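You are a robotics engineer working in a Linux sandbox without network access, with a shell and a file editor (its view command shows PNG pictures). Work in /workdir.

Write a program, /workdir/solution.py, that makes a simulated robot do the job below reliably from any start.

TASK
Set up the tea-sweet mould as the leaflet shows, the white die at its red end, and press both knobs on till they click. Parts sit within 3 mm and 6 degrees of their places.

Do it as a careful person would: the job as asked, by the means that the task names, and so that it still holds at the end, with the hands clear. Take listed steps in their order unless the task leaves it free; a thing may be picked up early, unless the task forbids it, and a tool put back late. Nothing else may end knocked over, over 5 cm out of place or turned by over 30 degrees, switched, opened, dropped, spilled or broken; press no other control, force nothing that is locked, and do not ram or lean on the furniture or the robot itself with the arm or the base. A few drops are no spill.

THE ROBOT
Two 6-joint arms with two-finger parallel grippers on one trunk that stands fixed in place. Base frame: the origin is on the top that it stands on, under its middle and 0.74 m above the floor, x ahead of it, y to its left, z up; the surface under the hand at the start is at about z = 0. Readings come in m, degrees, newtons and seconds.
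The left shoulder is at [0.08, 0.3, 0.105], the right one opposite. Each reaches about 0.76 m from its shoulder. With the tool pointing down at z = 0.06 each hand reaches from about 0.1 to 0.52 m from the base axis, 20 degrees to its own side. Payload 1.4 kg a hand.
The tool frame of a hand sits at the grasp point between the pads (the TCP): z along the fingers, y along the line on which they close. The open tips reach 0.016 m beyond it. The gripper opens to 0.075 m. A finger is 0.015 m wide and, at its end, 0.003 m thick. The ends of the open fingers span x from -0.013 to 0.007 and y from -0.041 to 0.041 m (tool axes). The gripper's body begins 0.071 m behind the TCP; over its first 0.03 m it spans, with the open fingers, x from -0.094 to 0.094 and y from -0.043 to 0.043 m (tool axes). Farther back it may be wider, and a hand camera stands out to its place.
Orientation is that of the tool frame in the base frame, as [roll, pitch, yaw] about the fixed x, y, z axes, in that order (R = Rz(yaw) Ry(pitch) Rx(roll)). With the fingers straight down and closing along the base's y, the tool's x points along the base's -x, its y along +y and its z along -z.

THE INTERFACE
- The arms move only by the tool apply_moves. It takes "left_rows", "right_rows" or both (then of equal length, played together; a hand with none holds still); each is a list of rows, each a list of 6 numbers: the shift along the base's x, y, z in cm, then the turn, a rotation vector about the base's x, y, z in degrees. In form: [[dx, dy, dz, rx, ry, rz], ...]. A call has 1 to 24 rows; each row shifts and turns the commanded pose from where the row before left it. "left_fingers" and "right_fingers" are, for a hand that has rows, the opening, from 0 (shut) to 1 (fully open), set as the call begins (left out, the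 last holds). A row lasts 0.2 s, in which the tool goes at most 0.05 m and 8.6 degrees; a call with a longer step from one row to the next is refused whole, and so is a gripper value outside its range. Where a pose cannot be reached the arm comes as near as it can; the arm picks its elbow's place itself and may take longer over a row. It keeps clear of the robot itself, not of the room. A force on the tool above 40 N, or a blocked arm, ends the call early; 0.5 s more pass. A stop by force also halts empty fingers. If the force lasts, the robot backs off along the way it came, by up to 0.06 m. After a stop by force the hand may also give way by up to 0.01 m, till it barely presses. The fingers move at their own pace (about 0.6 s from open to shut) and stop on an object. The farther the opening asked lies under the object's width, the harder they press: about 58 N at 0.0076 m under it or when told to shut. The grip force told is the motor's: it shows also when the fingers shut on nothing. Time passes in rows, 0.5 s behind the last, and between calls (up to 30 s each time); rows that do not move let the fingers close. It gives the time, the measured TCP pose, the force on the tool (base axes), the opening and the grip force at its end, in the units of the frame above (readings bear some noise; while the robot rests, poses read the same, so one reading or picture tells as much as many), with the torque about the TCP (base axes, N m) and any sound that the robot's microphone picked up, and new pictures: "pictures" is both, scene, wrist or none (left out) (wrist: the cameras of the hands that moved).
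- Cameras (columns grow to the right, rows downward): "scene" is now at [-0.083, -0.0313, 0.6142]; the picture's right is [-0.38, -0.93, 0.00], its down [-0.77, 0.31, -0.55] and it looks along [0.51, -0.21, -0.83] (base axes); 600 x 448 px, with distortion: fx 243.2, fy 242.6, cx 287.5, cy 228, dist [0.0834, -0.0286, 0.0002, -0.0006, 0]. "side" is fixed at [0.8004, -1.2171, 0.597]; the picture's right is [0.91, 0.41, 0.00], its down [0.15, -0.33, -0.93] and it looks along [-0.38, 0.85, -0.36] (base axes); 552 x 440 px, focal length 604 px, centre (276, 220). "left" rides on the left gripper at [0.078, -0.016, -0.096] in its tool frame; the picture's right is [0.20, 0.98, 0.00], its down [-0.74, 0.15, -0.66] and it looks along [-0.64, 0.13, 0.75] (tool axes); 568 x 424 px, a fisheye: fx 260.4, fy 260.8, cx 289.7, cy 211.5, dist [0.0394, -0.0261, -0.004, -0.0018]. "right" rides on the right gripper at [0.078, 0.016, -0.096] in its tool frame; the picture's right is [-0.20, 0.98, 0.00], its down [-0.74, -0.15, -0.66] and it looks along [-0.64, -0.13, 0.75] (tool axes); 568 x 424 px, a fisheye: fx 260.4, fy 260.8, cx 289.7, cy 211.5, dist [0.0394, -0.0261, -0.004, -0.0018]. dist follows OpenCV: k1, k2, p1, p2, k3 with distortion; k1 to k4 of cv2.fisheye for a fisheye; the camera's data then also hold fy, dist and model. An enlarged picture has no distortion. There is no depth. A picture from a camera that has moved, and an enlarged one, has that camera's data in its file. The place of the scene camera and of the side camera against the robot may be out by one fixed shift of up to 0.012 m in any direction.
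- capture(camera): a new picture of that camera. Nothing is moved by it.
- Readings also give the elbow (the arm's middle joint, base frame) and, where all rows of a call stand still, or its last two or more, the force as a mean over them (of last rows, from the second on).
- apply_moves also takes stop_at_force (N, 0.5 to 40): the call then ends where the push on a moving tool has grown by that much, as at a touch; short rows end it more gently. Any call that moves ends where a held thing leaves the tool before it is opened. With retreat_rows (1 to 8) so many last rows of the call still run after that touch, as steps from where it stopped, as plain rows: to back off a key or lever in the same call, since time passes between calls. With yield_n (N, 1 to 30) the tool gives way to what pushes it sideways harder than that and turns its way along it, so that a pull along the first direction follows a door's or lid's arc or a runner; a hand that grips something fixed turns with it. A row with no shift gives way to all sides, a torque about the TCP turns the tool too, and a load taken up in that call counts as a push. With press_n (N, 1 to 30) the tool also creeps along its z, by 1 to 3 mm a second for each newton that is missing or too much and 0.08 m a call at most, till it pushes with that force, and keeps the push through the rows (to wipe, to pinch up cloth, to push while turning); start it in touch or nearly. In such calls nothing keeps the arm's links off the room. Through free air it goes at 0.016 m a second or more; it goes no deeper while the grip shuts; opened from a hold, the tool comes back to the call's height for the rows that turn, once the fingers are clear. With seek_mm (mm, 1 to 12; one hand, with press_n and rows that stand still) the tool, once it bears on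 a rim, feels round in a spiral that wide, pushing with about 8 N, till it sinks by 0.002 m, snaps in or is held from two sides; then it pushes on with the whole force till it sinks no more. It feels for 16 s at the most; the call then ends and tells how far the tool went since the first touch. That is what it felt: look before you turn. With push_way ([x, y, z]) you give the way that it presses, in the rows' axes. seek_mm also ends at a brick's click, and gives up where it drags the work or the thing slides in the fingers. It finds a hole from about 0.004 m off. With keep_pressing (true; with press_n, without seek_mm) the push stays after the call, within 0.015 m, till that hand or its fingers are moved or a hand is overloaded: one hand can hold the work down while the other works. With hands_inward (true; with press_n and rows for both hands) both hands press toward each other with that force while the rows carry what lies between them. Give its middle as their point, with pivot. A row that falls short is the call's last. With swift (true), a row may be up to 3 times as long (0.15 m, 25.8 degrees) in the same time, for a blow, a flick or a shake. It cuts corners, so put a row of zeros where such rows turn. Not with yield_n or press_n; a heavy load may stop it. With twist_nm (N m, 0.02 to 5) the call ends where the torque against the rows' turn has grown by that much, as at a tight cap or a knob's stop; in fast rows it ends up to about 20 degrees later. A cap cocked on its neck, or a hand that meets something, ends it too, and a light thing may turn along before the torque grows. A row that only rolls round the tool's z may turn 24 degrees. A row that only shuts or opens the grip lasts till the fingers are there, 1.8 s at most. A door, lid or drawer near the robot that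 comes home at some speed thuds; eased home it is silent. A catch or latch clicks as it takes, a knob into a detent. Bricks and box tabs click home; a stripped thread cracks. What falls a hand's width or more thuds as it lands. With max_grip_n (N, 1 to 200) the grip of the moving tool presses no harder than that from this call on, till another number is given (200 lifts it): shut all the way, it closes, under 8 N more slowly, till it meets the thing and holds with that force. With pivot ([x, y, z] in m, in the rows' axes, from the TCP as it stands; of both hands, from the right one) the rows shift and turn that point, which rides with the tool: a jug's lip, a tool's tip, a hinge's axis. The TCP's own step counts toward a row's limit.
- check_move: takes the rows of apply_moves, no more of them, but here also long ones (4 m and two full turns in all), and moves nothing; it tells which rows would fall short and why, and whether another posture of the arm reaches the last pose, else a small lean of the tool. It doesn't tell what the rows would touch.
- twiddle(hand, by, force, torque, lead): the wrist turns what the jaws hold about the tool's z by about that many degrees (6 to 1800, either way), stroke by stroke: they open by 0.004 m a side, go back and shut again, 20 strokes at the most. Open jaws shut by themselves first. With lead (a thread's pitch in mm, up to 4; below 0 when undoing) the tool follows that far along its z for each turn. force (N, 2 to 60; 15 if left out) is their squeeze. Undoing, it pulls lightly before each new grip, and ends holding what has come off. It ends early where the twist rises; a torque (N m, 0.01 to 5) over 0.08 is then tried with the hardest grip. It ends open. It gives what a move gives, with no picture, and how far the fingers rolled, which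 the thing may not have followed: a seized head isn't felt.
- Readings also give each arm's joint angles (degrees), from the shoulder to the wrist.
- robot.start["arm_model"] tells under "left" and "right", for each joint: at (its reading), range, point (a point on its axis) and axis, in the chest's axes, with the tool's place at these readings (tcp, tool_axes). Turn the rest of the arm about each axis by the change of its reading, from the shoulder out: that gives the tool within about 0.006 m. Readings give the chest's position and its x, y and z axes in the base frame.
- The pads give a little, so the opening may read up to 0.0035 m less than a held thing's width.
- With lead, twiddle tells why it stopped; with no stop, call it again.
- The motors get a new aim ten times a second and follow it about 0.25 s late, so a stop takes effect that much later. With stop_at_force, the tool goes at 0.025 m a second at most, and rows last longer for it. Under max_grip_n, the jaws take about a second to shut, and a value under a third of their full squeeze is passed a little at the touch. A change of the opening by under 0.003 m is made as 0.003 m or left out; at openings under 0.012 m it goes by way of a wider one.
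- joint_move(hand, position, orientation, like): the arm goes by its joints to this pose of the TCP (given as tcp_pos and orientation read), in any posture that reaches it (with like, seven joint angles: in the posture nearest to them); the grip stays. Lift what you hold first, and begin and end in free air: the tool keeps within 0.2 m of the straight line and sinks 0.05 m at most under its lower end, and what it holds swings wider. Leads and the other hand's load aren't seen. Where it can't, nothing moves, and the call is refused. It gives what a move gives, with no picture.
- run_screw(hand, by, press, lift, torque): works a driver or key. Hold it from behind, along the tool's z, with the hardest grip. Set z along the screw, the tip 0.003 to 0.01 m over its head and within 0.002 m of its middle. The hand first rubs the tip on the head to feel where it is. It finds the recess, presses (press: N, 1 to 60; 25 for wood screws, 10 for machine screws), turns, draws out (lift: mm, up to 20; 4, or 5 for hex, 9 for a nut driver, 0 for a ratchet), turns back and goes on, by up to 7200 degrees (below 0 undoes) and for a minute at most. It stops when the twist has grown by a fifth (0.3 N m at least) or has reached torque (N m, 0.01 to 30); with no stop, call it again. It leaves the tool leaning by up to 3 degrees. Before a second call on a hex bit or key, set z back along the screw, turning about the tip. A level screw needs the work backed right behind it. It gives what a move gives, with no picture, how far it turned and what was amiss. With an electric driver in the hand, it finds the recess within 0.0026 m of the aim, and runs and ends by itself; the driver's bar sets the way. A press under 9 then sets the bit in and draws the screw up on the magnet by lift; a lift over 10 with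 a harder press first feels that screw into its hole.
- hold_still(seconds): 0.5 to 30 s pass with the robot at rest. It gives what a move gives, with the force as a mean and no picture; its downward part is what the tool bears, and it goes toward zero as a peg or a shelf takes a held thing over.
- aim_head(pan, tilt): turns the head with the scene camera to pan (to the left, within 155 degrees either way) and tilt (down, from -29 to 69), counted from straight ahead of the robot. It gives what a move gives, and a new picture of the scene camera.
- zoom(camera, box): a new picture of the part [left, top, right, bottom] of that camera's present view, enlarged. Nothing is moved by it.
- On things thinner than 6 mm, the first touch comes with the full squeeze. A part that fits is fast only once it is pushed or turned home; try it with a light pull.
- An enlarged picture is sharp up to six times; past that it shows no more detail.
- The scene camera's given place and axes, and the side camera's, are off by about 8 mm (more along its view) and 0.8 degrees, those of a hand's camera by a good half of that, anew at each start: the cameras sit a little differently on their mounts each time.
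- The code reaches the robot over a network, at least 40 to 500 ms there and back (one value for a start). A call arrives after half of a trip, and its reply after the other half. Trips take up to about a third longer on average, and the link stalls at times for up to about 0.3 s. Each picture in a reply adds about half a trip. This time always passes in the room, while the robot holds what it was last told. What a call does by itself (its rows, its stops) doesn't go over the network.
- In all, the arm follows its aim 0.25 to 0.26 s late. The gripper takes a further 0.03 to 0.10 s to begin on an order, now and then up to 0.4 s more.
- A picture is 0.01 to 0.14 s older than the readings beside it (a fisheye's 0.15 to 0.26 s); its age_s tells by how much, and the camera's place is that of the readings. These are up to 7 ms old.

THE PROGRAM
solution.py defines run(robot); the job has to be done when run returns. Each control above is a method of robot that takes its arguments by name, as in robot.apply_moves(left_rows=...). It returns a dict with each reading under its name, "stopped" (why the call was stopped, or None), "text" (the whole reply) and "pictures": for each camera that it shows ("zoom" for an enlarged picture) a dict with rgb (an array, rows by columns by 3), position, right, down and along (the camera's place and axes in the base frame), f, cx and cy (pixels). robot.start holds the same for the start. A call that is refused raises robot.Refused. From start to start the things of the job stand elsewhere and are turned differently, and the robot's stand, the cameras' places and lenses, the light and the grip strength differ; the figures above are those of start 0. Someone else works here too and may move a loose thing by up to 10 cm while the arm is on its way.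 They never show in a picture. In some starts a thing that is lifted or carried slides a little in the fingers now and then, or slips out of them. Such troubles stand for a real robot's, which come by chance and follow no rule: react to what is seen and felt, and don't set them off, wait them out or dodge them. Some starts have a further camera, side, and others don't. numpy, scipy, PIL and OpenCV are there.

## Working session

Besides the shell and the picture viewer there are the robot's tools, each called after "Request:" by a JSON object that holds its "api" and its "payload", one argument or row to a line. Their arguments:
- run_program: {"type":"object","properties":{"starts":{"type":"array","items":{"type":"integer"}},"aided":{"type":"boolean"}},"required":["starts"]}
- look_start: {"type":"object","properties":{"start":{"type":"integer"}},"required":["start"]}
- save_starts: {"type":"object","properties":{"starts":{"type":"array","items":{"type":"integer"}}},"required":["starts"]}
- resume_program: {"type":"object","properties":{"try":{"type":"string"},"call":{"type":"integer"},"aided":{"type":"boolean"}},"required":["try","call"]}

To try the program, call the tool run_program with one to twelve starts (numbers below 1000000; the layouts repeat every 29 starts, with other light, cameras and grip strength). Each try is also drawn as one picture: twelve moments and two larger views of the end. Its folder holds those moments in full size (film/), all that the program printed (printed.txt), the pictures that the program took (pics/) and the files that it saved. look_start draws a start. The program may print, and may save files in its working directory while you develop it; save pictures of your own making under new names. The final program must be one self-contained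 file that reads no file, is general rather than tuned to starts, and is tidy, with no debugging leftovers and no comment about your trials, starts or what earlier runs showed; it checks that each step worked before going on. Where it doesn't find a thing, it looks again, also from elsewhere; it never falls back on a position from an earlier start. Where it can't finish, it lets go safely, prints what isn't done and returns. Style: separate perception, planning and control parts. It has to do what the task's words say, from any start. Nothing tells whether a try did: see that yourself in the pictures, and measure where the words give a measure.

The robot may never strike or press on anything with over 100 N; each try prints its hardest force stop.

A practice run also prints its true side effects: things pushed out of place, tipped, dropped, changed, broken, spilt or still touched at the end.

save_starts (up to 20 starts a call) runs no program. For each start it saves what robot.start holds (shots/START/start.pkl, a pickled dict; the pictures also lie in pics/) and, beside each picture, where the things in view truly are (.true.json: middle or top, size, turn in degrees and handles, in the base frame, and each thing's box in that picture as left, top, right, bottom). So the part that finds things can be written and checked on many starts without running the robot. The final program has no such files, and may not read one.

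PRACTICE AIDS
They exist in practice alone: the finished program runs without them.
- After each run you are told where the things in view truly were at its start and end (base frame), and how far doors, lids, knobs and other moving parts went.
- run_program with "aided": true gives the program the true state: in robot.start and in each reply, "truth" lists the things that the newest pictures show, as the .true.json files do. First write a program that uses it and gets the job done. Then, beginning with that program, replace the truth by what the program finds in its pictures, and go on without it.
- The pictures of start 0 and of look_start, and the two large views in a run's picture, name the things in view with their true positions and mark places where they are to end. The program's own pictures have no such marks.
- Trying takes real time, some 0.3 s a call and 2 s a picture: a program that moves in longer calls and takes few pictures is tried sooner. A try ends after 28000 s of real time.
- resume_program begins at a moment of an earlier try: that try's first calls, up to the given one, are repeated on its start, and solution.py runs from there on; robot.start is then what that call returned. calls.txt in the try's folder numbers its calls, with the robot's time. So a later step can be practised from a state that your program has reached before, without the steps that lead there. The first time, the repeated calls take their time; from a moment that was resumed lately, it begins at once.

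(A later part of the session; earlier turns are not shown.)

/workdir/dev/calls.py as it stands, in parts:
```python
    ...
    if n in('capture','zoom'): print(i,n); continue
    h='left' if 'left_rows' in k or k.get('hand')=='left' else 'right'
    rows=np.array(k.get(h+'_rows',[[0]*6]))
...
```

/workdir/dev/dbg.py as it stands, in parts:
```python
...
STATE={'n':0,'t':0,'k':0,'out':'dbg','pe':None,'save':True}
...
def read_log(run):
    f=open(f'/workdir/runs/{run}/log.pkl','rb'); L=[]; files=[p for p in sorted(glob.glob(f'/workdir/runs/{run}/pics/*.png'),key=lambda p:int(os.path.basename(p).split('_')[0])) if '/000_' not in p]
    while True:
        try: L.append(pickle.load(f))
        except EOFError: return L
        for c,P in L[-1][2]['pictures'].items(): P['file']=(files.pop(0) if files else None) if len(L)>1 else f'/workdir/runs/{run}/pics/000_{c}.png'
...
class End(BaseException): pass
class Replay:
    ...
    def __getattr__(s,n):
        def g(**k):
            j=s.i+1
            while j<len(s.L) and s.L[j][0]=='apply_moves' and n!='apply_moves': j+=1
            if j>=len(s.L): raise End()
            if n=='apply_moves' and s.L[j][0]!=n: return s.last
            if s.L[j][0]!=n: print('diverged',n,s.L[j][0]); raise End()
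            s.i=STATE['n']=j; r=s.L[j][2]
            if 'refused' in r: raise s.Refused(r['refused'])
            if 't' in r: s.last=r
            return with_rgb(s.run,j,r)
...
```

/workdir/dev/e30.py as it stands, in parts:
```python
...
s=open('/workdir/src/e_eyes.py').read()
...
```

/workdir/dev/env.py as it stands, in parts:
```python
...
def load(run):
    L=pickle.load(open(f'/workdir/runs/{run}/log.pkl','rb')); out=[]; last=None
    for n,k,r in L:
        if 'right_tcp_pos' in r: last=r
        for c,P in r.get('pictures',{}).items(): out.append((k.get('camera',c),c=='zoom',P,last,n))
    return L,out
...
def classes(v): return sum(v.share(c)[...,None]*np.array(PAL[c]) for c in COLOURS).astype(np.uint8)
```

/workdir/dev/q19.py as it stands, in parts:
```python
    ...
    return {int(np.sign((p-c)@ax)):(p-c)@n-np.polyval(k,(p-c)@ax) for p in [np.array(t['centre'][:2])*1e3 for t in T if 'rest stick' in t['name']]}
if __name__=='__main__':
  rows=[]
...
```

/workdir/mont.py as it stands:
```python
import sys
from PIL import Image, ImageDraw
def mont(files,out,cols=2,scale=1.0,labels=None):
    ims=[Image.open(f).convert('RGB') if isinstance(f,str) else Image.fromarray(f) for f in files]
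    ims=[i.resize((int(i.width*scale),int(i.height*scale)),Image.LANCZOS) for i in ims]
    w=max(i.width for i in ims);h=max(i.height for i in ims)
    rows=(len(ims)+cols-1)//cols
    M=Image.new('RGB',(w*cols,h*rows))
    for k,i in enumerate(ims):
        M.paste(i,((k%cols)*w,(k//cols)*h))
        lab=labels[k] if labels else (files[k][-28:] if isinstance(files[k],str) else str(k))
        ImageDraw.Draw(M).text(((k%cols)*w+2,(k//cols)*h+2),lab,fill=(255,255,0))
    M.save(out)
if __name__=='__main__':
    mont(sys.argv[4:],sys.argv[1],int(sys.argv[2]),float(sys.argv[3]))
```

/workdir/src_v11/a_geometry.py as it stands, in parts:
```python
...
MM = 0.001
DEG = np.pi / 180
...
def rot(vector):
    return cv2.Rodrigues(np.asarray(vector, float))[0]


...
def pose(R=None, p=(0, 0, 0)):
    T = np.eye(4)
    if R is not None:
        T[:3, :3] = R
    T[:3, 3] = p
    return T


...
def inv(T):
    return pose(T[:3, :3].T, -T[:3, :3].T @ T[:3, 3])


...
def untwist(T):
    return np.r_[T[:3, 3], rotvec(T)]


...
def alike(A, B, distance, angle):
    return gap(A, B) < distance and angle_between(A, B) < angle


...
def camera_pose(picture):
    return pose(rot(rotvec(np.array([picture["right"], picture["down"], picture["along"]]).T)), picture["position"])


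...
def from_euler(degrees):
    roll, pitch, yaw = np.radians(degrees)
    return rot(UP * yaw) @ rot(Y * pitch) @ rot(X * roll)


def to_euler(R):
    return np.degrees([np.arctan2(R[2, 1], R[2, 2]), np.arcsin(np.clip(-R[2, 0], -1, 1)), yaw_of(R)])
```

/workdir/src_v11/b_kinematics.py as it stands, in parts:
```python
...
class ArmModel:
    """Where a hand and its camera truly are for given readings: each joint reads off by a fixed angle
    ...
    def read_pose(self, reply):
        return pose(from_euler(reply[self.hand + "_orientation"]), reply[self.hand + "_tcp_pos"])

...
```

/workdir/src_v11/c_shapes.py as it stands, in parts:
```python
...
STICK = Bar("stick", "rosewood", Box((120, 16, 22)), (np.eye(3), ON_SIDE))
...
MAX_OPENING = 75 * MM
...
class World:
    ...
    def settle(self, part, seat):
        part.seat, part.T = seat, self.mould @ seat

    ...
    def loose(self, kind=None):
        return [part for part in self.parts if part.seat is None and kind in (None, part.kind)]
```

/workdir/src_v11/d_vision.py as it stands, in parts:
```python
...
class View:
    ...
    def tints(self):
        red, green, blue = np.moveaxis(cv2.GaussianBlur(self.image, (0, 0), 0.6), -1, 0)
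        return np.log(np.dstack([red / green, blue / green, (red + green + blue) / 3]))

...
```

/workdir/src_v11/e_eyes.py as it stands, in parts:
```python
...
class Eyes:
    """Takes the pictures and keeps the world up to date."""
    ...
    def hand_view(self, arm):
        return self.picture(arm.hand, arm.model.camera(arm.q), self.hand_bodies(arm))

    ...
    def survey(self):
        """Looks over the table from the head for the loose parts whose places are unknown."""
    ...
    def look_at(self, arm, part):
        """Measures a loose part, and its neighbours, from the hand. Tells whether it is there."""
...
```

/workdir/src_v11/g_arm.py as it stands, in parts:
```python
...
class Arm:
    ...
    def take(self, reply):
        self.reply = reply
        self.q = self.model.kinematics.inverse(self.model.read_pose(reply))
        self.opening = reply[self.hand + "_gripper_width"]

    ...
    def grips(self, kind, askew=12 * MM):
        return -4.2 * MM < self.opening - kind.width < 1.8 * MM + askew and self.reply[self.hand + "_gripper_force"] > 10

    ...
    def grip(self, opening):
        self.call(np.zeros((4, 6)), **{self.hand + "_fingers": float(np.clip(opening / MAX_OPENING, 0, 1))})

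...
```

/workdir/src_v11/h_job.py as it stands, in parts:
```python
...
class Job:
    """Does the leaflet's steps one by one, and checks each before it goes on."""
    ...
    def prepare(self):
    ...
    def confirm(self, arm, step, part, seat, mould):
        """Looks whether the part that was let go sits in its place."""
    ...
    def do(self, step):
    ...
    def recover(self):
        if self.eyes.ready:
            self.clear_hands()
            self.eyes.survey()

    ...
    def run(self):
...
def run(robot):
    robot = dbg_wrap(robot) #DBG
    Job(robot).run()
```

```bash
cd /workdir; cat src/b_kinematics.py | sed -n '55,105p'; cat dev/rp.py; sed -n '1,30p' src/a_geometry.py; ls runs/041_start352/pics | head -12
```

```text
        span = self._in_plane(wrist, out) - self.links[2] * np.exp(1j * pitch) - self.shoulder
        upper, fore = abs(self.links[:2])
        span *= min(1, abs(upper + fore * np.exp(1j * bend)) / abs(span))
        cosine = (abs(span) ** 2 + upper ** 2 - fore ** 2) / (2 * upper * abs(span))
        elbow = span / abs(span) * upper * np.exp(-1j * np.arccos(np.clip(cosine, -1, 1)))
        first, second = np.angle(elbow / self.links[0]), np.angle((span - elbow) / self.links[1])
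        return wrap(self.at + (swing * self.axes[0][2], first, second - first, pitch - second, side, roll))

    def slack(self, q):
        """How far each joint is from its nearer limit."""
        return np.minimum(q - self.limits[:, 0], self.limits[:, 1] - q)


class ArmModel:
    """Where a hand and its camera truly are for given readings: each joint reads off by a fixed angle
    and droops under the arm's weight, and the arm and its camera sit a little off their given places."""

    def __init__(self, start, hand):
        self.hand = hand
        self.kinematics = Kinematics(start["arm_model"][hand], pose(np.array(start["chest axes"]).T, start["chest position"]))
        self.given_mount = inv(self.read_pose(start)) @ camera_pose(start["pictures"][hand])
        self.offsets = np.zeros(6)
        self.mount_error = np.eye(4)
        self.stand = np.eye(4)

    def read_pose(self, reply):
        return pose(from_euler(reply[self.hand + "_orientation"]), reply[self.hand + "_tcp_pos"])

    @property
    def foot(self):
        return apply(self.stand, self.kinematics.foot) * (1, 1, 0)

    def errors(self, q):
        upper_arm, hand = np.sin(q[1]), np.sin(q[1:4].sum())
        return self.offsets + np.radians((0, 0.6 * upper_arm + 0.13 * hand, 0.13 * hand, 0.7 * hand, 0.7 * np.cos(q[4]), 0))

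    def tool(self, q):
        return self.stand @ self.kinematics.forward(q + self.errors(q))

    def camera(self, q):
        return self.tool(q) @ self.given_mount @ self.mount_error

    def joints(self, T, bend=0.0):
        q = self.kinematics.inverse(inv(self.stand) @ T, bend)
        return q - self.errors(q - self.offsets)

    def nearest_joints(self, T, bend=LEAST_BEND):
        return np.clip(self.joints(T, bend), *(self.kinematics.limits + (DEG, -DEG)).T)

    def bend(self, q):
        return q[2] - self.kinematics.straight
exec(open('/workdir/dev/env.py').read())
import shutil; shutil.rmtree('/workdir/v/dbg',ignore_errors=True)
try: run(Replay(sys.argv[1]))
except End: pass
"""Sets up the tea-sweet mould: two rest sticks, six dies from white at the red end, the board, and two knobs.

The sections build on each other:
  geometry, arm model, shapes   poses, where the hands truly are, and the parts as the leaflet shows them
  perception                    finds things by colour, and fits their edges in the head's and the hands' pictures
  planning                      chooses the hand, the grip and the way, and how to right a part that has toppled
  control                       moves the soft arms, does the leaflet's steps, checks each and recovers from mishaps
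"""

import itertools
from contextlib import contextmanager
from dataclasses import dataclass, replace
from functools import cache

import cv2
import numpy as np
from scipy.optimize import least_squares
from scipy.spatial import ConvexHull, KDTree

# =====================================================================================================
# Geometry (metres and radians; a pose is a 4 x 4 matrix)
# =====================================================================================================

MM = 0.001
DEG = np.pi / 180
X, Y, UP = np.eye(3)


def unit(v):
    v = np.asarray(v, float)
000_left.json
000_left.png
000_right.json
000_right.png
000_scene.json
000_scene.png
000_side.json
000_side.png
003_scene.json
003_scene.png
004_scene.json
004_scene.png
```

```bash
cd /workdir; cat > dev/fr.py <<'EOF'
"""Replay of a try of the final build from its pictures alone: python dev/fr.py RUN [stop numbers: picture number after which the next grip is lost]"""
exec(open('/workdir/dev/env.py').read())
import shutil,json,os
class Film:
    class Refused(Exception): pass
    def __init__(s,run,drops=()):
        s.start=pickle.load(open(f"/workdir/shots/{run.split('start')[1]}/start.pkl",'rb')); s.now=dict(s.start); s.drops=list(drops)
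        s.pics=[p for p in sorted(glob.glob(f'/workdir/runs/{run}/pics/*.png'),key=lambda p:int(os.path.basename(p).split('_')[0])) if '/000_' not in p]
        s.m={h:ArmModel(s.start,h) for h in('left','right')}; s.cmd={h:m.read_pose(s.start) for h,m in s.m.items()}; s.now['pictures']={}; s.now['text']=''; s.now['stopped']=None
    def meta(s,p): return {k:np.array(v) if isinstance(v,list) else v for k,v in json.load(open(p[:-3]+'json')).items()}
    def pic(s,c):
        if not s.pics: raise End()
        p=s.pics.pop(0)
        if not p.endswith(c+'.png'): print('diverged',c,p); raise End()
        STATE['n']=int(os.path.basename(p).split('_')[0]); return dict(s.now,pictures={c:dict(s.meta(p),rgb=cv2.imread(p)[...,::-1].copy())})
    def capture(s,camera): return s.pic(camera)
    def zoom(s,**k): return s.pic('zoom')
    def aim_head(s,**k): return s.pic('scene')
    def put(s,h):
        T=s.cmd[h]
        if s.pics and s.pics[0].endswith(h+'.png'):
            P=camera_pose(s.meta(s.pics[0]))@inv(s.m[h].given_mount); f=sys._getframe(); names=[]
            while f: names.append(f.f_code.co_name); f=f.f_back
            if alike(P,T,.025,6*DEG) and not {'push_in','centre','grasp'}&set(names): T=P
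        s.now[h+'_tcp_pos'],s.now[h+'_orientation']=T[:3,3],to_euler(T); return dict(s.now)
    def joint_move(s,hand,position,orientation,like): s.cmd[hand]=pose(from_euler(orientation),position); return s.put(hand)
    def apply_moves(s,**k):
        h='left' if 'left_rows' in k else 'right'
        for r in k[h+'_rows']: T=s.cmd[h]; s.cmd[h]=pose(rot(np.radians(r[3:]))@T[:3,:3],T[:3,3]+np.array(r[:3])/100)
        f=sys._getframe(); F={}
        while f: F[f.f_code.co_name]=f; f=f.f_back
        if h+'_fingers' in k:
            o=k[h+'_fingers']*MAX_OPENING; s.now[h+'_gripper_force']=0 if o else 58
            s.now[h+'_gripper_width']=o or (F['grasp'].f_locals['kind'].width-MM if 'grasp' in F else 15*MM)
        r=s.put(h)
        if 'press' in F: r['heard']='snap'
        if s.drops and STATE['n']>=s.drops[0] and 'carry' in F:
            s.drops.pop(0); r['stopped']='held thing left'; s.now[h+'_gripper_width']=r[h+'_gripper_width']=0
        return r
def dbg_wrap(r): return r
if __name__=='__main__':
    shutil.rmtree('/workdir/v/dbg',ignore_errors=True)
    try: run(Film(sys.argv[1],map(int,sys.argv[2:])))
    except End: pass
EOF
timeout 550 python dev/fr.py 041_start352 > v/fr.txt 2>&1; grep -v "settle:\|calibration:" v/fr.txt | cut -c1-220 | tail -70
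```

```text
[4 0s] leaflet: [0.82, 0.37]
[4 0s] fixtures: 404 412 [1.218063, 16.316212]
[25 0s] calibrated: 6 6 [ 0.06 -0.13 -0.13 -1.97  0.04 -2.15] [ 0.35 -4.02  1.7   0.2  -0.09  0.34] [ 372.56 -167.4 ] -45.34
[30 0s] register: 407 412 [ 1.74 -2.2   4.63  0.42 -0.23  0.13]
[32 0s] mould again: 581 586 [-0.04 -0.12  0.02 -0.09 -0.02 -0.  ]
[32 0s] leaflet: [0.82]
[32 0s] mast: 55 60 0.73 [ 0.43 -2.75 -0.05]
[38 0s] finds board: [(0.86, 482.0, -88.0, 10.0, 1)]
[38 0s] finds stick: [(0.96, 818.0, -298.0, 11.0, 1), (0.76, 633.0, -349.0, 18.0, 1), (0.54, 551.0, -372.0, 18.0, 1)]
[38 0s] finds knob: [(0.92, 542.0, -366.0, 20.0, 1), (0.88, 433.0, -379.0, 13.0, 1), (0.29, 211.0, -48.0, 13.0, 1)]
[38 0s] finds white die: [(0.78, 206.0, 32.0, 26.0, 1), (0.37, 135.0, -382.0, 26.0, 1), (0.32, 102.0, -388.0, 21.0, 0)]
[38 0s] finds yellow die: [(0.94, 117.0, 31.0, 26.0, 1), (0.46, 507.0, -300.0, 26.0, 1), (0.4, 487.0, -291.0, 47.0, 1)]
[38 0s] finds green die: [(0.87, 316.0, 96.0, 19.0, 1)]
[38 0s] finds pink die: [(0.83, 163.0, -13.0, 26.0, 1)]
[38 0s] finds blue die: [(0.85, 241.0, 100.0, 26.0, 1), (0.42, 13.0, -2.0, 26.0, 1), (0.37, -14.0, -25.0, 19.0, 1)]
[38 0s] finds black die: [(0.8, 160.0, 77.0, 26.0, 1), (0.42, 80.0, -221.0, 14.0, 0), (0.4, 30.0, -24.0, 19.0, 1)]
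[38 0s] survey:
[61 0s] calibrated: 6 6 [-0.11 -0.41  0.55 -0.46 -1.2   1.47] [ 1.6  -2.09  9.64  0.42 -0.49 -0.28] [ 372.55 -167.4 ] -45.34
[61 0s] plan stick: right 4.96 [  1.86  53.66  48.84  57.94 111.3   44.79] tilt 30.0 0.0 [-50.     0.    15.86] False None
[69 0s] track stick: 0.3 [(0.6, 77), (0.4, 135)]
[69 0s] track knob: 0.01 [(0.65, 32)]
[70 0s] look stick: 0.66 [ 572.25 -302.88   17.87] [-60.78  45.81  -0.05] 1.0
[70 0s] plan stick: right 4.93 [  3.85  47.91  57.39  63.85 105.16  50.88] tilt 20.0 0.0 [-35.42   0.    15.93] False None
[74 0s] track stick: 0.08 [(0.67, 25), (0.3, 121)]
[74 0s] track knob: 0.01 [(0.49, 45), (0.44, 62)]
[74 0s] track knob: 0.04 [(0.49, 43), (0.44, 41)]
[75 0s] look stick: 0.66 [ 566.71 -318.66   17.89] [ -5.54 -15.79   0.02] 1.0
[75 0s] plan stick: right 3.07 [  1.75  44.82  62.95  59.97 103.84  45.27] tilt 20.0 0.0 [-35.42   0.    15.93] False None
[84 0s] track stick: 0.45 [(0.38, 30)]
[84 0s] track knob: 0.13 [(0.6, 51)]
[84 0s] track knob: 0.03 [(0.6, 132), (0.38, 151)]
[84 0s] lost stick:
Trouble: the stick is not where it was
[84 0s] MISHAP: Mishap('the stick is not where it was')
diverged scene /workdir/runs/041_start352/pics/085_zoom.png
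```

```bash
cd /workdir; python - <<'EOF'
s=open('dev/fr.py').read()
s=s.replace("def dbg_wrap(r): return r","""def dbg_wrap(r): return r
_hv=Eyes.hand_view
def hv(e,arm):
    s,h=e.robot,arm.hand
    if s.pics and s.pics[0].endswith(h+'.png'):
        T=camera_pose(s.meta(s.pics[0]))@inv(s.m[h].given_mount)
        if not alike(T,s.cmd[h],.02,6*DEG): print('   (plan differs by',np.round(untwist(inv(T)@s.cmd[h])*S6),')')
        s.now[h+'_tcp_pos'],s.now[h+'_orientation']=T[:3,3],to_euler(T); arm.take(dict(s.now))
    return _hv(e,arm)
Eyes.hand_view=hv""")
open('dev/fr.py','w').write(s)
EOF
timeout 550 python dev/fr.py 041_start352 > v/fr.txt 2>&1; grep -v "settle:\|calibration:" v/fr.txt | cut -c1-220 | tail -n +18 | head -90
```

```text
[61 0s] calibrated: 6 6 [-0.11 -0.41  0.55 -0.46 -1.2   1.47] [ 1.6  -2.09  9.64  0.42 -0.49 -0.28] [ 372.55 -167.4 ] -45.34
[61 0s] plan stick: right 4.96 [  1.86  53.66  48.84  57.94 111.3   44.79] tilt 30.0 0.0 [-50.     0.    15.86] False None
   (plan differs by [ 19. -15.   4.   1.   8.  -0.] )
[70 0s] look stick: 0.96 [ 634.07 -346.21   18.25] [1.04 2.48 0.33] 1.0
[70 0s] plan stick: right 4.82 [  2.16  54.28  47.6   58.75 111.49  45.3 ] tilt 30.0 0.0 [-50.     0.    15.86] False None
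   (plan differs by [-2.  1. -1.  0.  8.  0.] )
[75 0s] look stick: 0.78 [ 634.42 -347.69   18.26] [ 0.34 -1.49  0.01] 1.0
[75 0s] grip: 15.0 58 [-0.04  0.08 -0.02]
   (plan differs by [ 1.  2.  1.  0.  8. -0.] )
[85 0s] slid?: (83, 112) (157, 161) 0.63 0.89 [-1.2  -0.39  1.05 -0.08  8.28 -0.33]
[85 0s] inspect stick: (157, 161) [-1.2  -0.39  1.05 -0.08  8.28 -0.33] (638, 699) [-0.34  0.45 -0.23  0.04  0.06  0.09]
[88 0s] inspect stick: (155, 162) [-0.03  0.06  0.19  0.07  0.44 -0.27] (573, 613) [ 1.09 -0.31 -0.2   0.05  0.1  -0.14]
[93 0s] inspect stick: (143, 162) [-0.15  0.02  0.26 -0.01  0.39 -0.17] (584, 623) [-0.62  0.13  0.36  0.02 -0.06  0.04]
[93 0s] aim: 2.27 [-1.69  1.    9.98 -0.1   0.68  0.3 ]
   (plan differs by [23. -3. 29. -0.  0.  0.] )
[103 0s] slid?: (83, 136) (73, 111) 0.36 0.48 [-6.62 -0.01  0.54  0.17  1.85 -0.22]
[103 0s] inspect stick: (73, 111) [-6.62 -0.01  0.54  0.17  1.85 -0.22] (756, 836) [-0.17 -0.53 -0.04  0.02  0.04  0.1 ]
[103 0s] aim: 6.95 [ 7.08  0.77 51.97 -0.53  1.24 -0.22]
   (plan differs by [ 184. -187. -518.   -1.   57. -100.] )
[109 0s] slid?: (31, 64) (33, 62) 0.33 0.37 [-8.27  0.06  2.3  -0.08 -0.76  0.1 ]
[109 0s] inspect stick: (31, 64) [-3.53  0.16 -2.37 -0.06  0.09  0.06] (0, 0) [-0. -0. -0.  0.  0.  0.]
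Trouble: the stick cannot be made out in the fingers
[109 0s] MISHAP: Mishap('the stick cannot be made out in the fingers')
[109 0s] set down: [ 355.11 -445.21    7.07] [1.0, -0.2, -0.3]
diverged scene /workdir/runs/041_start352/pics/119_right.png
```

```bash
cd /workdir; cat > dev/q22.py <<'EOF'
__name__='x'; exec(open('/workdir/dev/fr.py').read())
shutil.rmtree('/workdir/v/dbg',ignore_errors=True)
F=Film('041_start352'); j=Job(F); j.prepare(); w=j.world; arm=j.arms[0]
def seek(n):
    while int(os.path.basename(F.pics[0]).split('_')[0])<n: F.pics.pop(0)
a,b=sorted(w.loose(STICK),key=lambda p:p.T[0,3]); w.settle(a,j.steps[0].seat); b.T=None
seek(174); F.now['right_gripper_width']=.023; j.active=arm
try: j.confirm(arm,j.steps[1],b,j.steps[1].seat,w.mould)
except Mishap as e: print(e)
F.cmd['right']=arm.command=arm.model.read_pose(F.now)
try:
  for _ in range(3):
    try:
        j.recover(); print('stick',None if b.T is None else untwist(inv(w.mould@j.steps[1].seat)@b.T)*S6); j.do(j.steps[1])
    except Mishap as e: print('MISHAP',e)
except End: pass
EOF
timeout 550 python dev/q22.py > v/fr.txt 2>&1; grep -v "settle:\|calibration:" v/fr.txt | cut -c1-220 | tail -n +19 | head -90
```

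```text
   (plan differs by [362.   6. -99.   7.   4. 114.] )
[175 0s] check stick: (102, 134) (462, 473) [-2.37  0.33 -0.83  0.14 -0.08 -0.1 ] [0.73]
the rest stick at the plain end does not sit well in its place
[179 0s] mould again: 579 630 [ 0.01 -1.21 -0.   -0.16 -0.02 -0.02]
[179 0s] leaflet: [0.82]
[179 0s] mast: 55 60 0.73 [ 0.38 -2.72 -0.04]
[185 0s] survey:
stick [-2.37  0.33 -0.83  0.    0.   -0.1 ]
[185 0s] plan stick: right 3.8 [ -1.61  19.15  99.85  49.28  75.31 -42.13] tilt 20.0 0.0 [-48.42   0.    15.93] False None
[188 0s] track stick: 0.7 [(0.73, 30), (0.49, 7)]
[189 0s] look stick: 0.79 [ 488.69 -245.13   14.22] [ 22.44  18.91 -17.94] 1.0
[189 0s] plan stick: right 4.78 [  9.99  45.46  62.35  66.25  83.8  -32.65] tilt 10.0 0.0 [25.26  0.   15.47] False None
   (plan differs by [-156.   36.   97.  -13.   14.  -43.] )
[192 0s] track stick: 0.36 [(0.79, 38), (0.6, 31)]
[193 0s] look stick: 0.83 [ 493.66 -278.31   15.68] [  4.96 -33.17   1.45] -0.01
diverged right /workdir/runs/041_start352/pics/196_scene.png
```

```bash
cd /workdir; sed -n '/def finds/,/def doubt/p' src/e_eyes.py; python mont.py v/m.png 1 0.9 v/dbg/175_check_stick.jpg v/dbg/189_look_stick.jpg v/dbg/193_look_stick.jpg
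```

```text
    def finds(self, kind, views, allowed, bodies=(), but=()):
        """Parts of this kind in these pictures, other than the known ones."""
        known = [body for part in self.world.parts if part not in but and part.kind.colour == kind.colour
                 for body in part.bodies()]
        finds = []
        for view in views:
            view.hide([*bodies, *known, apply(self.world.leaflet, LEAFLET.solid.vertices)])
            for floor in self.world.floors():
                hits = search(kind, view, lambda points: allowed(points) & (self.world.floor_at(points) == floor),
                              floor or TRAY_FLOOR / 2, kind.rests)
                for _, T in hits[:6]:
                    find = self.refine(kind, [view], T)
                    find.score -= lying(find.T) * (0.07 if gap(T, view.T) < self.CLOSE else 0.15)
                    find.score -= 0.12 * sum(decoy is kind and gap(place, find.T) < 0.03 for decoy, place in self.decoys)
                    finds.append(find)
        return distinct([find for find in finds if self.on_table(find.T[None, :3, 3])[0]], kind)

    def doubt(self, part, T):
```

View /workdir/v/m.png

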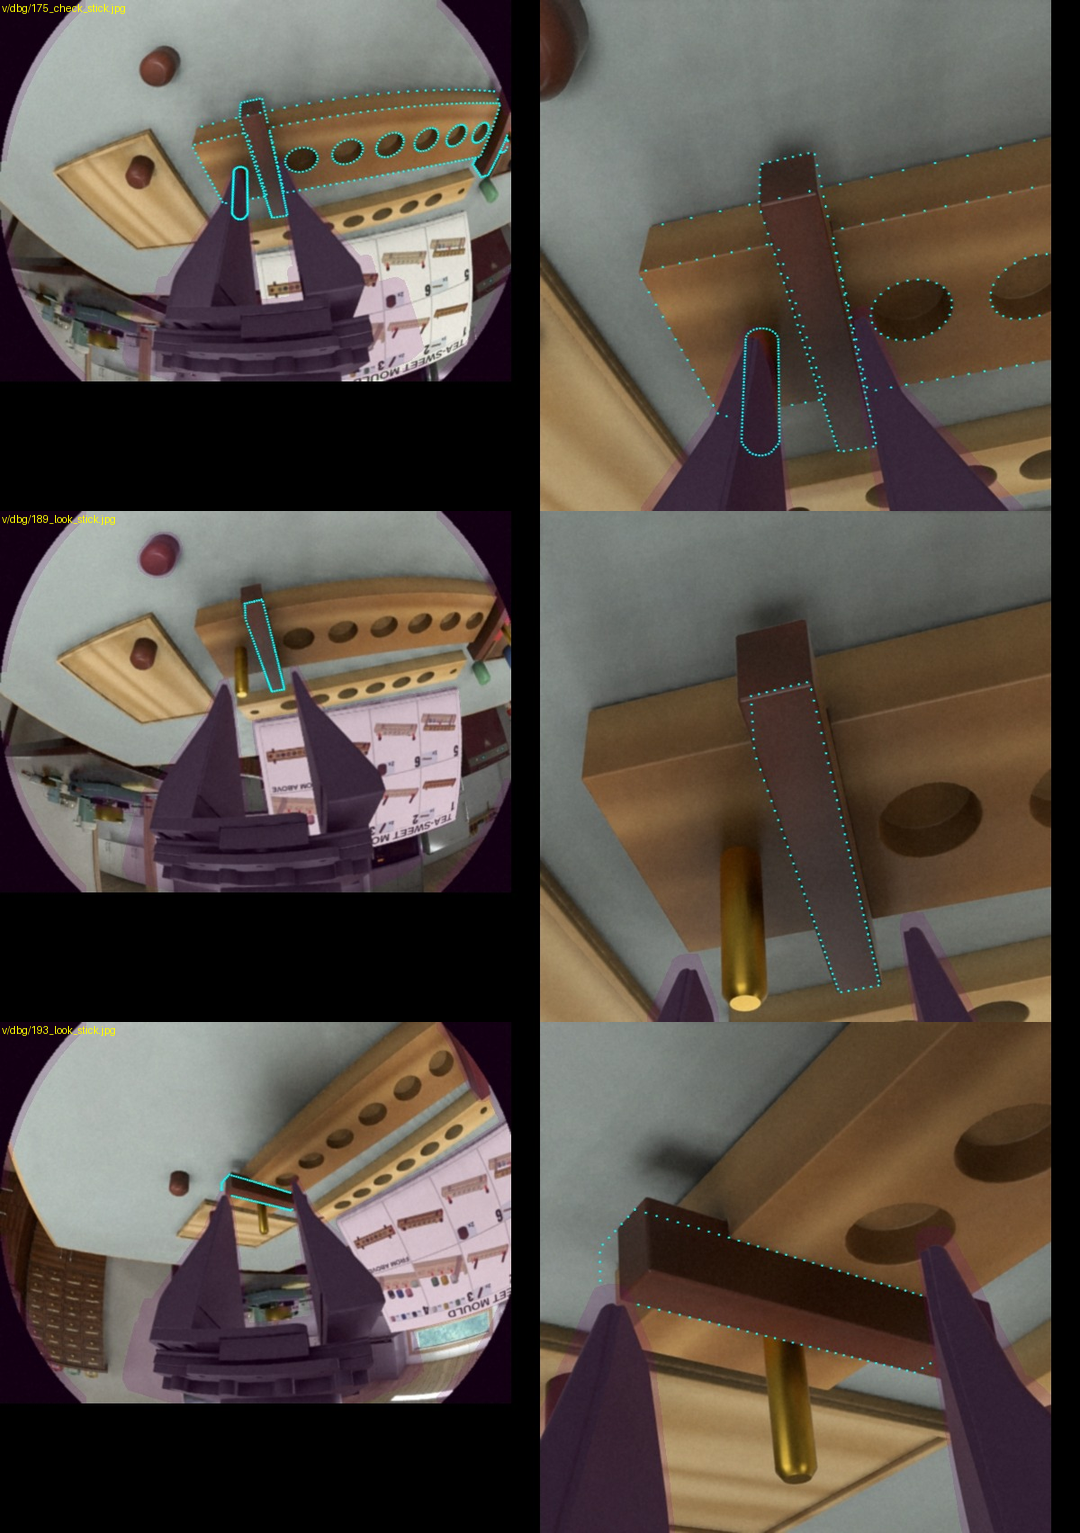

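```bash
cd /workdir; P=runs/041_start350/pics; ls $P | grep png | sed -n '28,110p' | tr '\n' ' '
```

```text
052_left.png 059_right.png 060_zoom.png 064_right.png 065_zoom.png 073_right.png 074_zoom.png 077_right.png 078_zoom.png 085_right.png 086_zoom.png 091_right.png 092_zoom.png 097_right.png 098_zoom.png 101_right.png 102_zoom.png 113_scene.png 114_zoom.png 115_zoom.png 116_zoom.png 117_zoom.png 118_zoom.png 119_zoom.png 120_zoom.png 123_right.png 124_zoom.png 129_right.png 130_zoom.png 133_right.png 134_zoom.png 139_right.png 140_zoom.png 143_right.png 144_zoom.png 149_right.png 150_zoom.png 153_right.png 154_zoom.png 157_scene.png 158_zoom.png 159_zoom.png 160_zoom.png 161_zoom.png 162_zoom.png 163_zoom.png 164_zoom.png 166_right.png 167_zoom.png 171_right.png 172_zoom.png 205_right.png 206_zoom.png 209_right.png 210_zoom.png 217_right.png 218_zoom.png 220_right.png 221_zoom.png 228_right.png 229_zoom.png 235_left.png 236_zoom.png 240_left.png 241_zoom.png 247_left.png 248_zoom.png 250_left.png 251_zoom.png 258_left.png 259_zoom.png 262_left.png 263_zoom.png 267_left.png 268_zoom.png 274_left.png 275_zoom.png 278_left.png 279_zoom.png 281_left.png 282_zoom.png 289_left.png 290_zoom.png 
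```

View /workdir/runs/041_start350/film.png

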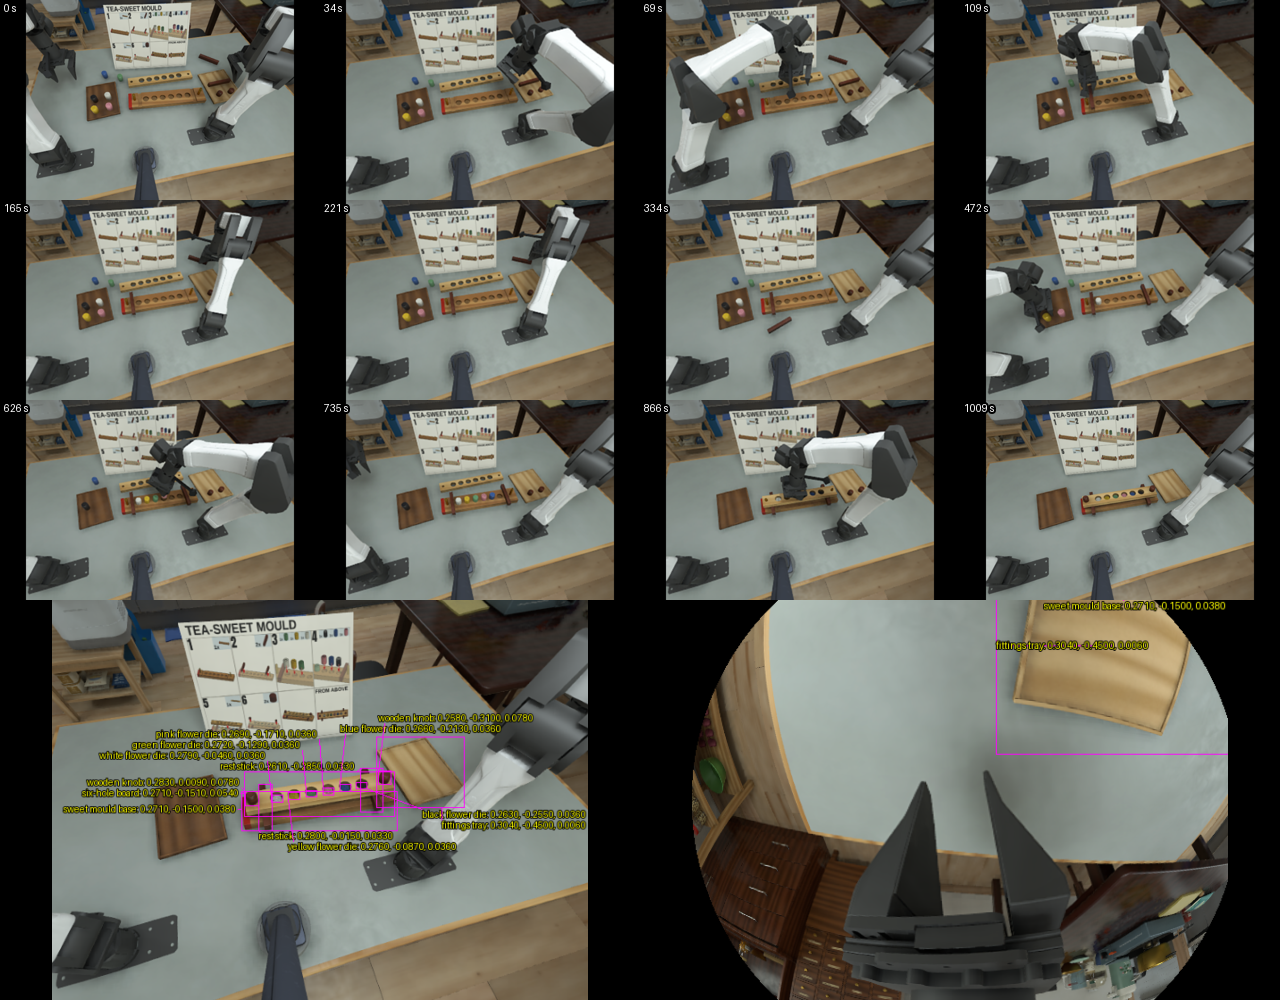

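```bash
cd /workdir; P=runs/041_start350/pics; python mont.py v/m.png 4 0.5 $P/123_right.png $P/124_zoom.png $P/129_right.png $P/130_zoom.png $P/133_right.png $P/134_zoom.png $P/139_right.png $P/140_zoom.png $P/143_right.png $P/144_zoom.png $P/149_right.png $P/150_zoom.png $P/153_right.png $P/154_zoom.png $P/171_right.png $P/172_zoom.png
```

```text
(no output)
```

View /workdir/v/m.png

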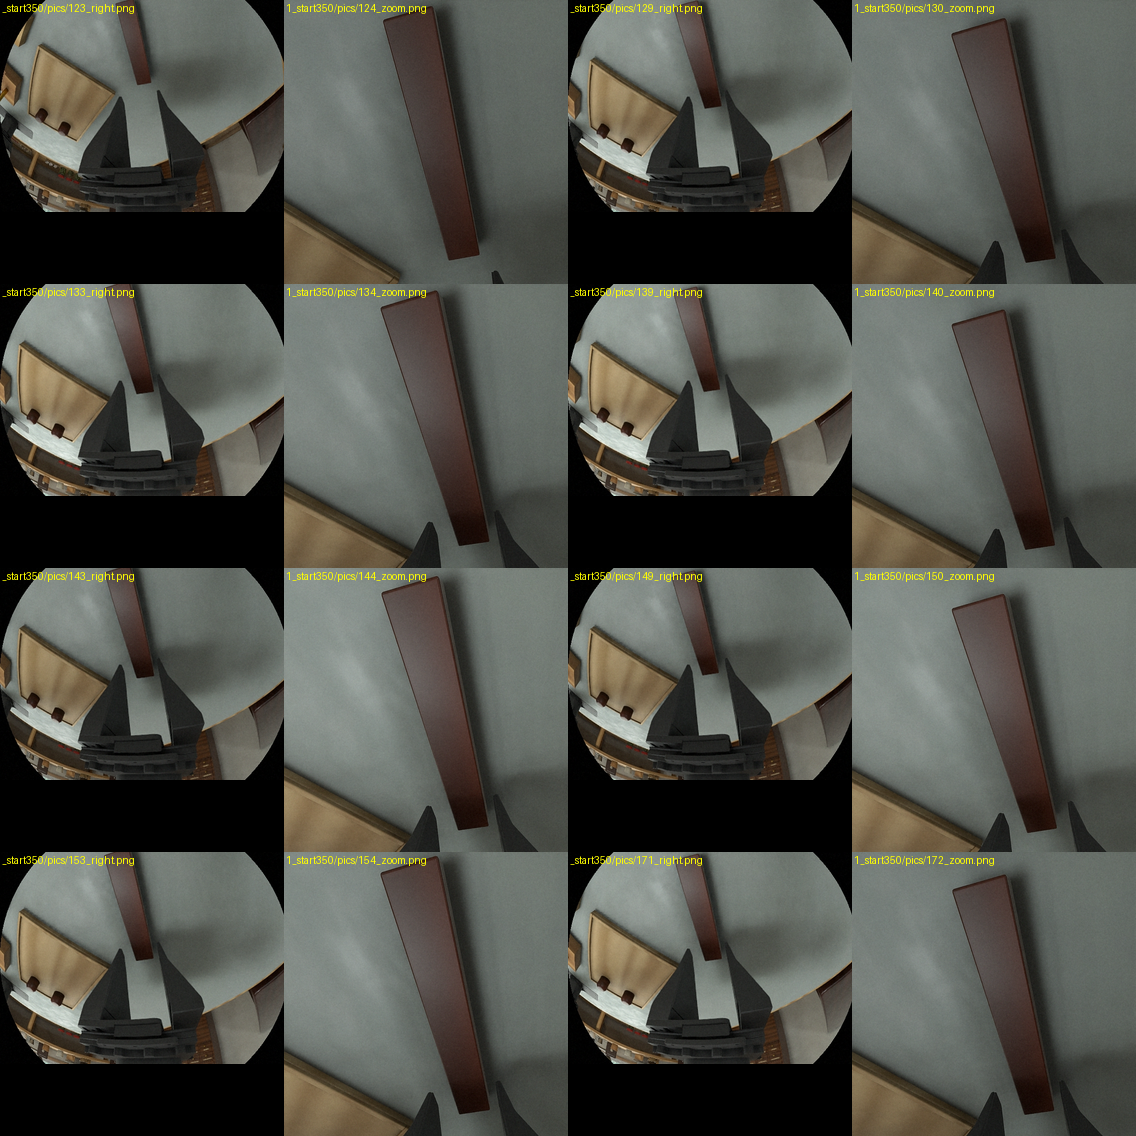

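```bash
cd /workdir; cat > dev/q23.py <<'EOF'
__name__='x'; exec(open('/workdir/dev/fr.py').read())
shutil.rmtree('/workdir/v/dbg',ignore_errors=True)
F=Film('041_start350'); j=Job(F); j.prepare(); w=j.world; arm=j.arms[0]
def seek(n):
    while int(os.path.basename(F.pics[0]).split('_')[0])<n: F.pics.pop(0)
a,b=sorted(w.loose(STICK),key=lambda p:p.T[0,3]); w.settle(a,j.steps[0].seat); b.T=None
seek(113); j.eyes.survey(); F.now['right_gripper_width']=.038
_r=rated
def rated(kind,views,T,spread):
    f=_r(kind,views,T,spread)
    if kind is STICK: print('      rated',len(views),round(f.score,2),f.T[:3,3]*1e3,round(f.T[2,2]))
    return f
for n in (123,129,133,139,143,149,153):
    seek(n); j.eyes.look_at(arm,b)
EOF
timeout 550 python dev/q23.py > v/fr.txt 2>&1; grep -v "settle:\|calibration:" v/fr.txt | cut -c1-220 | tail -n +19 | head -120
```

```text
[114 0s] mould again: 621 652 [-0.03 -0.19  0.11 -0.21  0.09  0.06]
[114 0s] leaflet: [0.84]
[114 0s] mast: 60 60 0.8 [-5.24 -0.63  0.13]
[120 0s] finds stick: [(0.82, 490.0, -492.0, 8.0, 0)]
[120 0s] survey:
   (plan differs by [-191. -246.  -69.    1.   -1.  -54.] )
      rated 1 0.9 [ 492.61 -488.66   15.01] 0
      rated 2 0.9 [ 492.58 -488.94   14.95] 0
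      rated 2 0.85 [ 490.52 -491.95   14.99] 0
      rated 2 0.87 [ 490.07 -490.81    8.73] 0
      rated 2 0.89 [ 492.58 -488.94   15.  ] 0
[124 0s] look stick: 0.9 [ 492.58 -488.94   14.95] [2.32 3.12 7.04] 0.0
   (plan differs by [-196. -247. -109.   -0.   -1.  -55.] )
      rated 1 0.86 [ 492.89 -488.94   14.89] 0
      rated 2 0.83 [ 492.03 -489.46   14.1 ] 0
      rated 2 0.92 [ 489.6  -491.28    8.84] 0
      rated 2 0.76 [ 490.02 -492.31   14.23] 0
      rated 2 0.92 [ 489.59 -491.28    8.97] 0
      rated 2 0.76 [ 492.06 -489.55   14.3 ] 0
      rated 2 0.86 [ 494.11 -484.7     8.83] 0
[130 0s] look stick: 0.92 [ 489.6  -491.28    8.84] [-2.98 -2.34 -6.11] -0.0
   (plan differs by [-193. -247. -115.   -0.   -1.  -55.] )
      rated 1 0.8 [ 492.62 -489.47   14.56] 0
      rated 1 0.9 [ 488.73 -492.63    8.13] 0
      rated 2 0.74 [ 490.17 -492.93   13.95] 0
      rated 2 0.92 [ 489.82 -491.83    8.91] 0
      rated 2 0.86 [ 490.72 -493.6    15.58] 0
      rated 2 0.74 [ 492.19 -490.08   14.21] 0
      rated 2 0.95 [ 489.42 -492.49    9.32] 0
[134 0s] look stick: 0.95 [ 489.42 -492.49    9.32] [-0.18 -1.21  0.48] -0.01
   (plan differs by [-197. -249. -109.    0.   -1.  -54.] )
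      rated 1 0.76 [ 490.65 -493.17   15.05] 0
      rated 1 0.89 [ 489.4  -491.42    7.84] 0
      rated 2 0.77 [ 490.29 -492.83   14.12] 0
      rated 2 0.91 [ 489.73 -491.79    8.75] 0
      rated 2 0.75 [ 490.45 -493.     14.57] 0
      rated 2 0.92 [ 489.73 -491.79    8.91] 0
      rated 2 0.73 [ 492.76 -489.83   14.76] 0
      rated 2 0.93 [ 489.31 -492.48    9.15] 0
[140 0s] look stick: 0.93 [ 489.31 -492.48    9.15] [-0.11  0.01 -0.17] -0.01
   (plan differs by [-193. -247. -115.   -0.   -1.  -54.] )
      rated 1 0.75 [ 492.31 -490.05   14.62] 0
      rated 1 0.89 [ 488.52 -492.95    8.12] 0
      rated 2 0.8 [ 489.86 -493.35   13.92] 0
      rated 2 0.93 [ 489.52 -492.29    8.81] 0
      rated 2 0.75 [ 490.31 -493.88   15.24] 0
      rated 2 0.93 [ 489.51 -492.31    9.01] 0
      rated 2 0.84 [ 492.71 -490.48   15.32] 0
      rated 2 0.89 [ 493.48 -486.57    9.05] 0
[144 0s] look stick: 0.93 [ 489.51 -492.31    9.01] [ 0.2   0.18 -0.14] -0.01
   (plan differs by [-197. -249. -109.    1.   -1.  -55.] )
      rated 1 0.79 [ 490.21 -493.43   15.13] 0
      rated 1 0.88 [ 488.85 -491.66    7.99] 0
      rated 2 0.78 [ 489.75 -493.02   14.13] 0
      rated 2 0.92 [ 489.24 -492.06    9.04] 0
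      rated 2 0.6 [ 485.89 -498.46   14.36] 0
      rated 2 0.93 [ 489.23 -492.08    9.19] 0
      rated 2 0.69 [ 492.07 -489.63   14.35] 0
      rated 2 0.93 [ 489.23 -492.08    9.17] 0
[150 0s] look stick: 0.93 [ 489.23 -492.08    9.17] [-0.29  0.23  0.16] -0.01
   (plan differs by [-192. -247. -115.    0.   -1.  -55.] )
      rated 1 0.92 [ 493.07 -489.7    15.26] 0
      rated 2 0.75 [ 491.84 -490.18   14.02] 0
      rated 2 0.92 [ 489.47 -492.06    8.99] 0
      rated 2 0.74 [ 489.78 -493.16   14.1 ] 0
      rated 2 0.92 [ 489.44 -492.      8.82] 0
      rated 2 0.72 [ 491.82 -490.21   14.14] 0
      rated 2 0.94 [ 489.07 -492.67    9.19] 0
[154 0s] look stick: 0.94 [ 489.07 -492.67    9.19] [-0.16 -0.59  0.02] -0.01
```

```bash
cd /workdir; cat >> dev/q23.py <<'EOF'
EOF
cat > dev/q24.py <<'EOF'
__name__='x'; exec(open('/workdir/dev/fr.py').read())
F=Film('041_start350'); j=Job(F); j.prepare(); w=j.world; arm=j.arms[0]
def seek(n):
    while int(os.path.basename(F.pics[0]).split('_')[0])<n: F.pics.pop(0)
ims=[]
for n in (59,101,123,133):
    seek(n); v=j.eyes.hand_view(arm); print(n,v.table); ims.append(np.vstack([np.clip(v.image-4,0,255).astype(np.uint8),classes(v)]))
    print(np.round(v.tints()[20:200:40,200:420:40,:]-v.table,2).reshape(5,-1))
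cv2.imwrite('v/m.png',cv2.resize(np.hstack(ims),None,fx=.52,fy=.52)[...,::-1])
EOF
python dev/q24.py 2>&1 | tail -28
```

```text
   (plan differs by [ -65. -164.  -53.    1.   -0.  -16.] )
59 [-0.06 -0.05  4.98]
[[ 0.22 -0.26 -0.23  0.18 -0.24 -0.07  0.18 -0.24 -0.06  0.2  -0.28 -0.1   0.24 -0.31 -0.15 -0.01  0.   -0.13]
 [ 0.22 -0.28 -0.27  0.23 -0.28 -0.4   0.28 -0.35 -0.94  0.21 -0.29 -0.11  0.2  -0.29 -0.06 -0.01  0.01 -0.2 ]
 [ 0.23 -0.29 -0.59  0.21 -0.26 -0.2   0.52 -0.09 -0.76  0.21 -0.31 -0.17  0.26 -0.38 -0.29  0.02  0.   -0.32]
 [ 0.26 -0.33 -0.36  0.21 -0.29 -0.23  0.61 -0.22 -1.04  0.25 -0.3  -0.37  0.28 -0.41 -0.42 -0.   -0.   -0.3 ]
 [ 0.53 -0.19 -0.97  0.27 -0.36 -0.28  0.3  -0.27 -0.47  0.24 -0.29 -0.59  0.28 -0.39 -0.66  0.01 -0.01 -0.28]]
   (plan differs by [-272. -198. -110.    0.   -1.  -64.] )
101 [-0.06 -0.05  4.92]
[[-0.   -0.   -0.05 -0.01 -0.   -0.16 -0.    0.   -0.23  0.01  0.01 -0.12 -0.01 -0.01 -0.16 -0.01 -0.01 -0.21]
 [ 0.   -0.   -0.04  0.19  0.02 -0.33 -0.02 -0.03 -0.86 -0.01 -0.01 -0.16 -0.01 -0.   -0.2  -0.   -0.02 -0.25]
 [-0.01  0.    0.    0.18  0.   -0.31  0.02 -0.01 -1.21  0.    0.01 -0.27 -0.01 -0.01 -0.27 -0.01 -0.02 -0.33]
 [-0.    0.    0.01 -0.    0.01 -0.25  0.34 -0.1  -1.22  0.02 -0.02 -0.66  0.01 -0.03 -0.57  0.02 -0.05 -0.58]
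 [ 0.   -0.   -0.04 -0.01 -0.01 -0.24  0.56 -0.18 -1.46  0.03 -0.05 -1.04  0.01 -0.04 -0.61  0.02 -0.05 -0.61]]
   (plan differs by [-191. -246.  -69.    1.   -1.  -54.] )
123 [-0.06 -0.05  4.93]
[[ 0.01  0.01  0.    0.2  -0.03 -0.63  0.02 -0.04 -0.99  0.    0.   -0.16 -0.   -0.   -0.15 -0.01 -0.01 -0.21]
 [ 0.    0.02  0.07 -0.02 -0.   -0.26  0.29 -0.09 -0.92 -0.01 -0.   -0.17 -0.02 -0.02 -0.21  0.   -0.01 -0.22]
 [ 0.    0.   -0.05 -0.   -0.01 -0.25  0.39 -0.07 -0.81 -0.01 -0.   -0.23 -0.   -0.01 -0.24  0.01 -0.03 -0.31]
 [-0.01  0.   -0.17 -0.01 -0.01 -0.19  0.49 -0.08 -1.07  0.01 -0.02 -0.55  0.02 -0.06 -0.55  0.03 -0.05 -0.57]
 [ 0.24 -0.28 -0.3   0.   -0.   -0.26 -0.02  0.   -0.23  0.   -0.03 -0.46  0.01 -0.04 -0.58  0.02 -0.05 -0.53]]
   (plan differs by [-193. -247. -115.   -0.   -1.  -55.] )
133 [-0.06 -0.05  5.02]
[[-0.01  0.01 -0.05  0.22  0.01 -0.55  0.02 -0.02 -0.85 -0.   -0.   -0.14  0.    0.   -0.13 -0.   -0.   -0.2 ]
 [ 0.01  0.02 -0.05  0.14  0.03 -0.37 -0.03 -0.05 -1.27 -0.01  0.   -0.17 -0.01 -0.01 -0.17 -0.   -0.01 -0.23]
 [ 0.01  0.02 -0.02  0.18  0.   -0.54  0.39 -0.05 -0.71  0.    0.   -0.22 -0.01 -0.01 -0.17  0.   -0.01 -0.24]
 [-0.   -0.   -0.05 -0.01 -0.   -0.31  0.43 -0.09 -0.88 -0.01 -0.01 -0.32 -0.02 -0.   -0.31 -0.01 -0.02 -0.31]
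 [-0.01 -0.   -0.14 -0.   -0.02 -0.31  0.57 -0.17 -1.42  0.01 -0.04 -0.92  0.03 -0.02 -0.63  0.01 -0.06 -0.6 ]]
```

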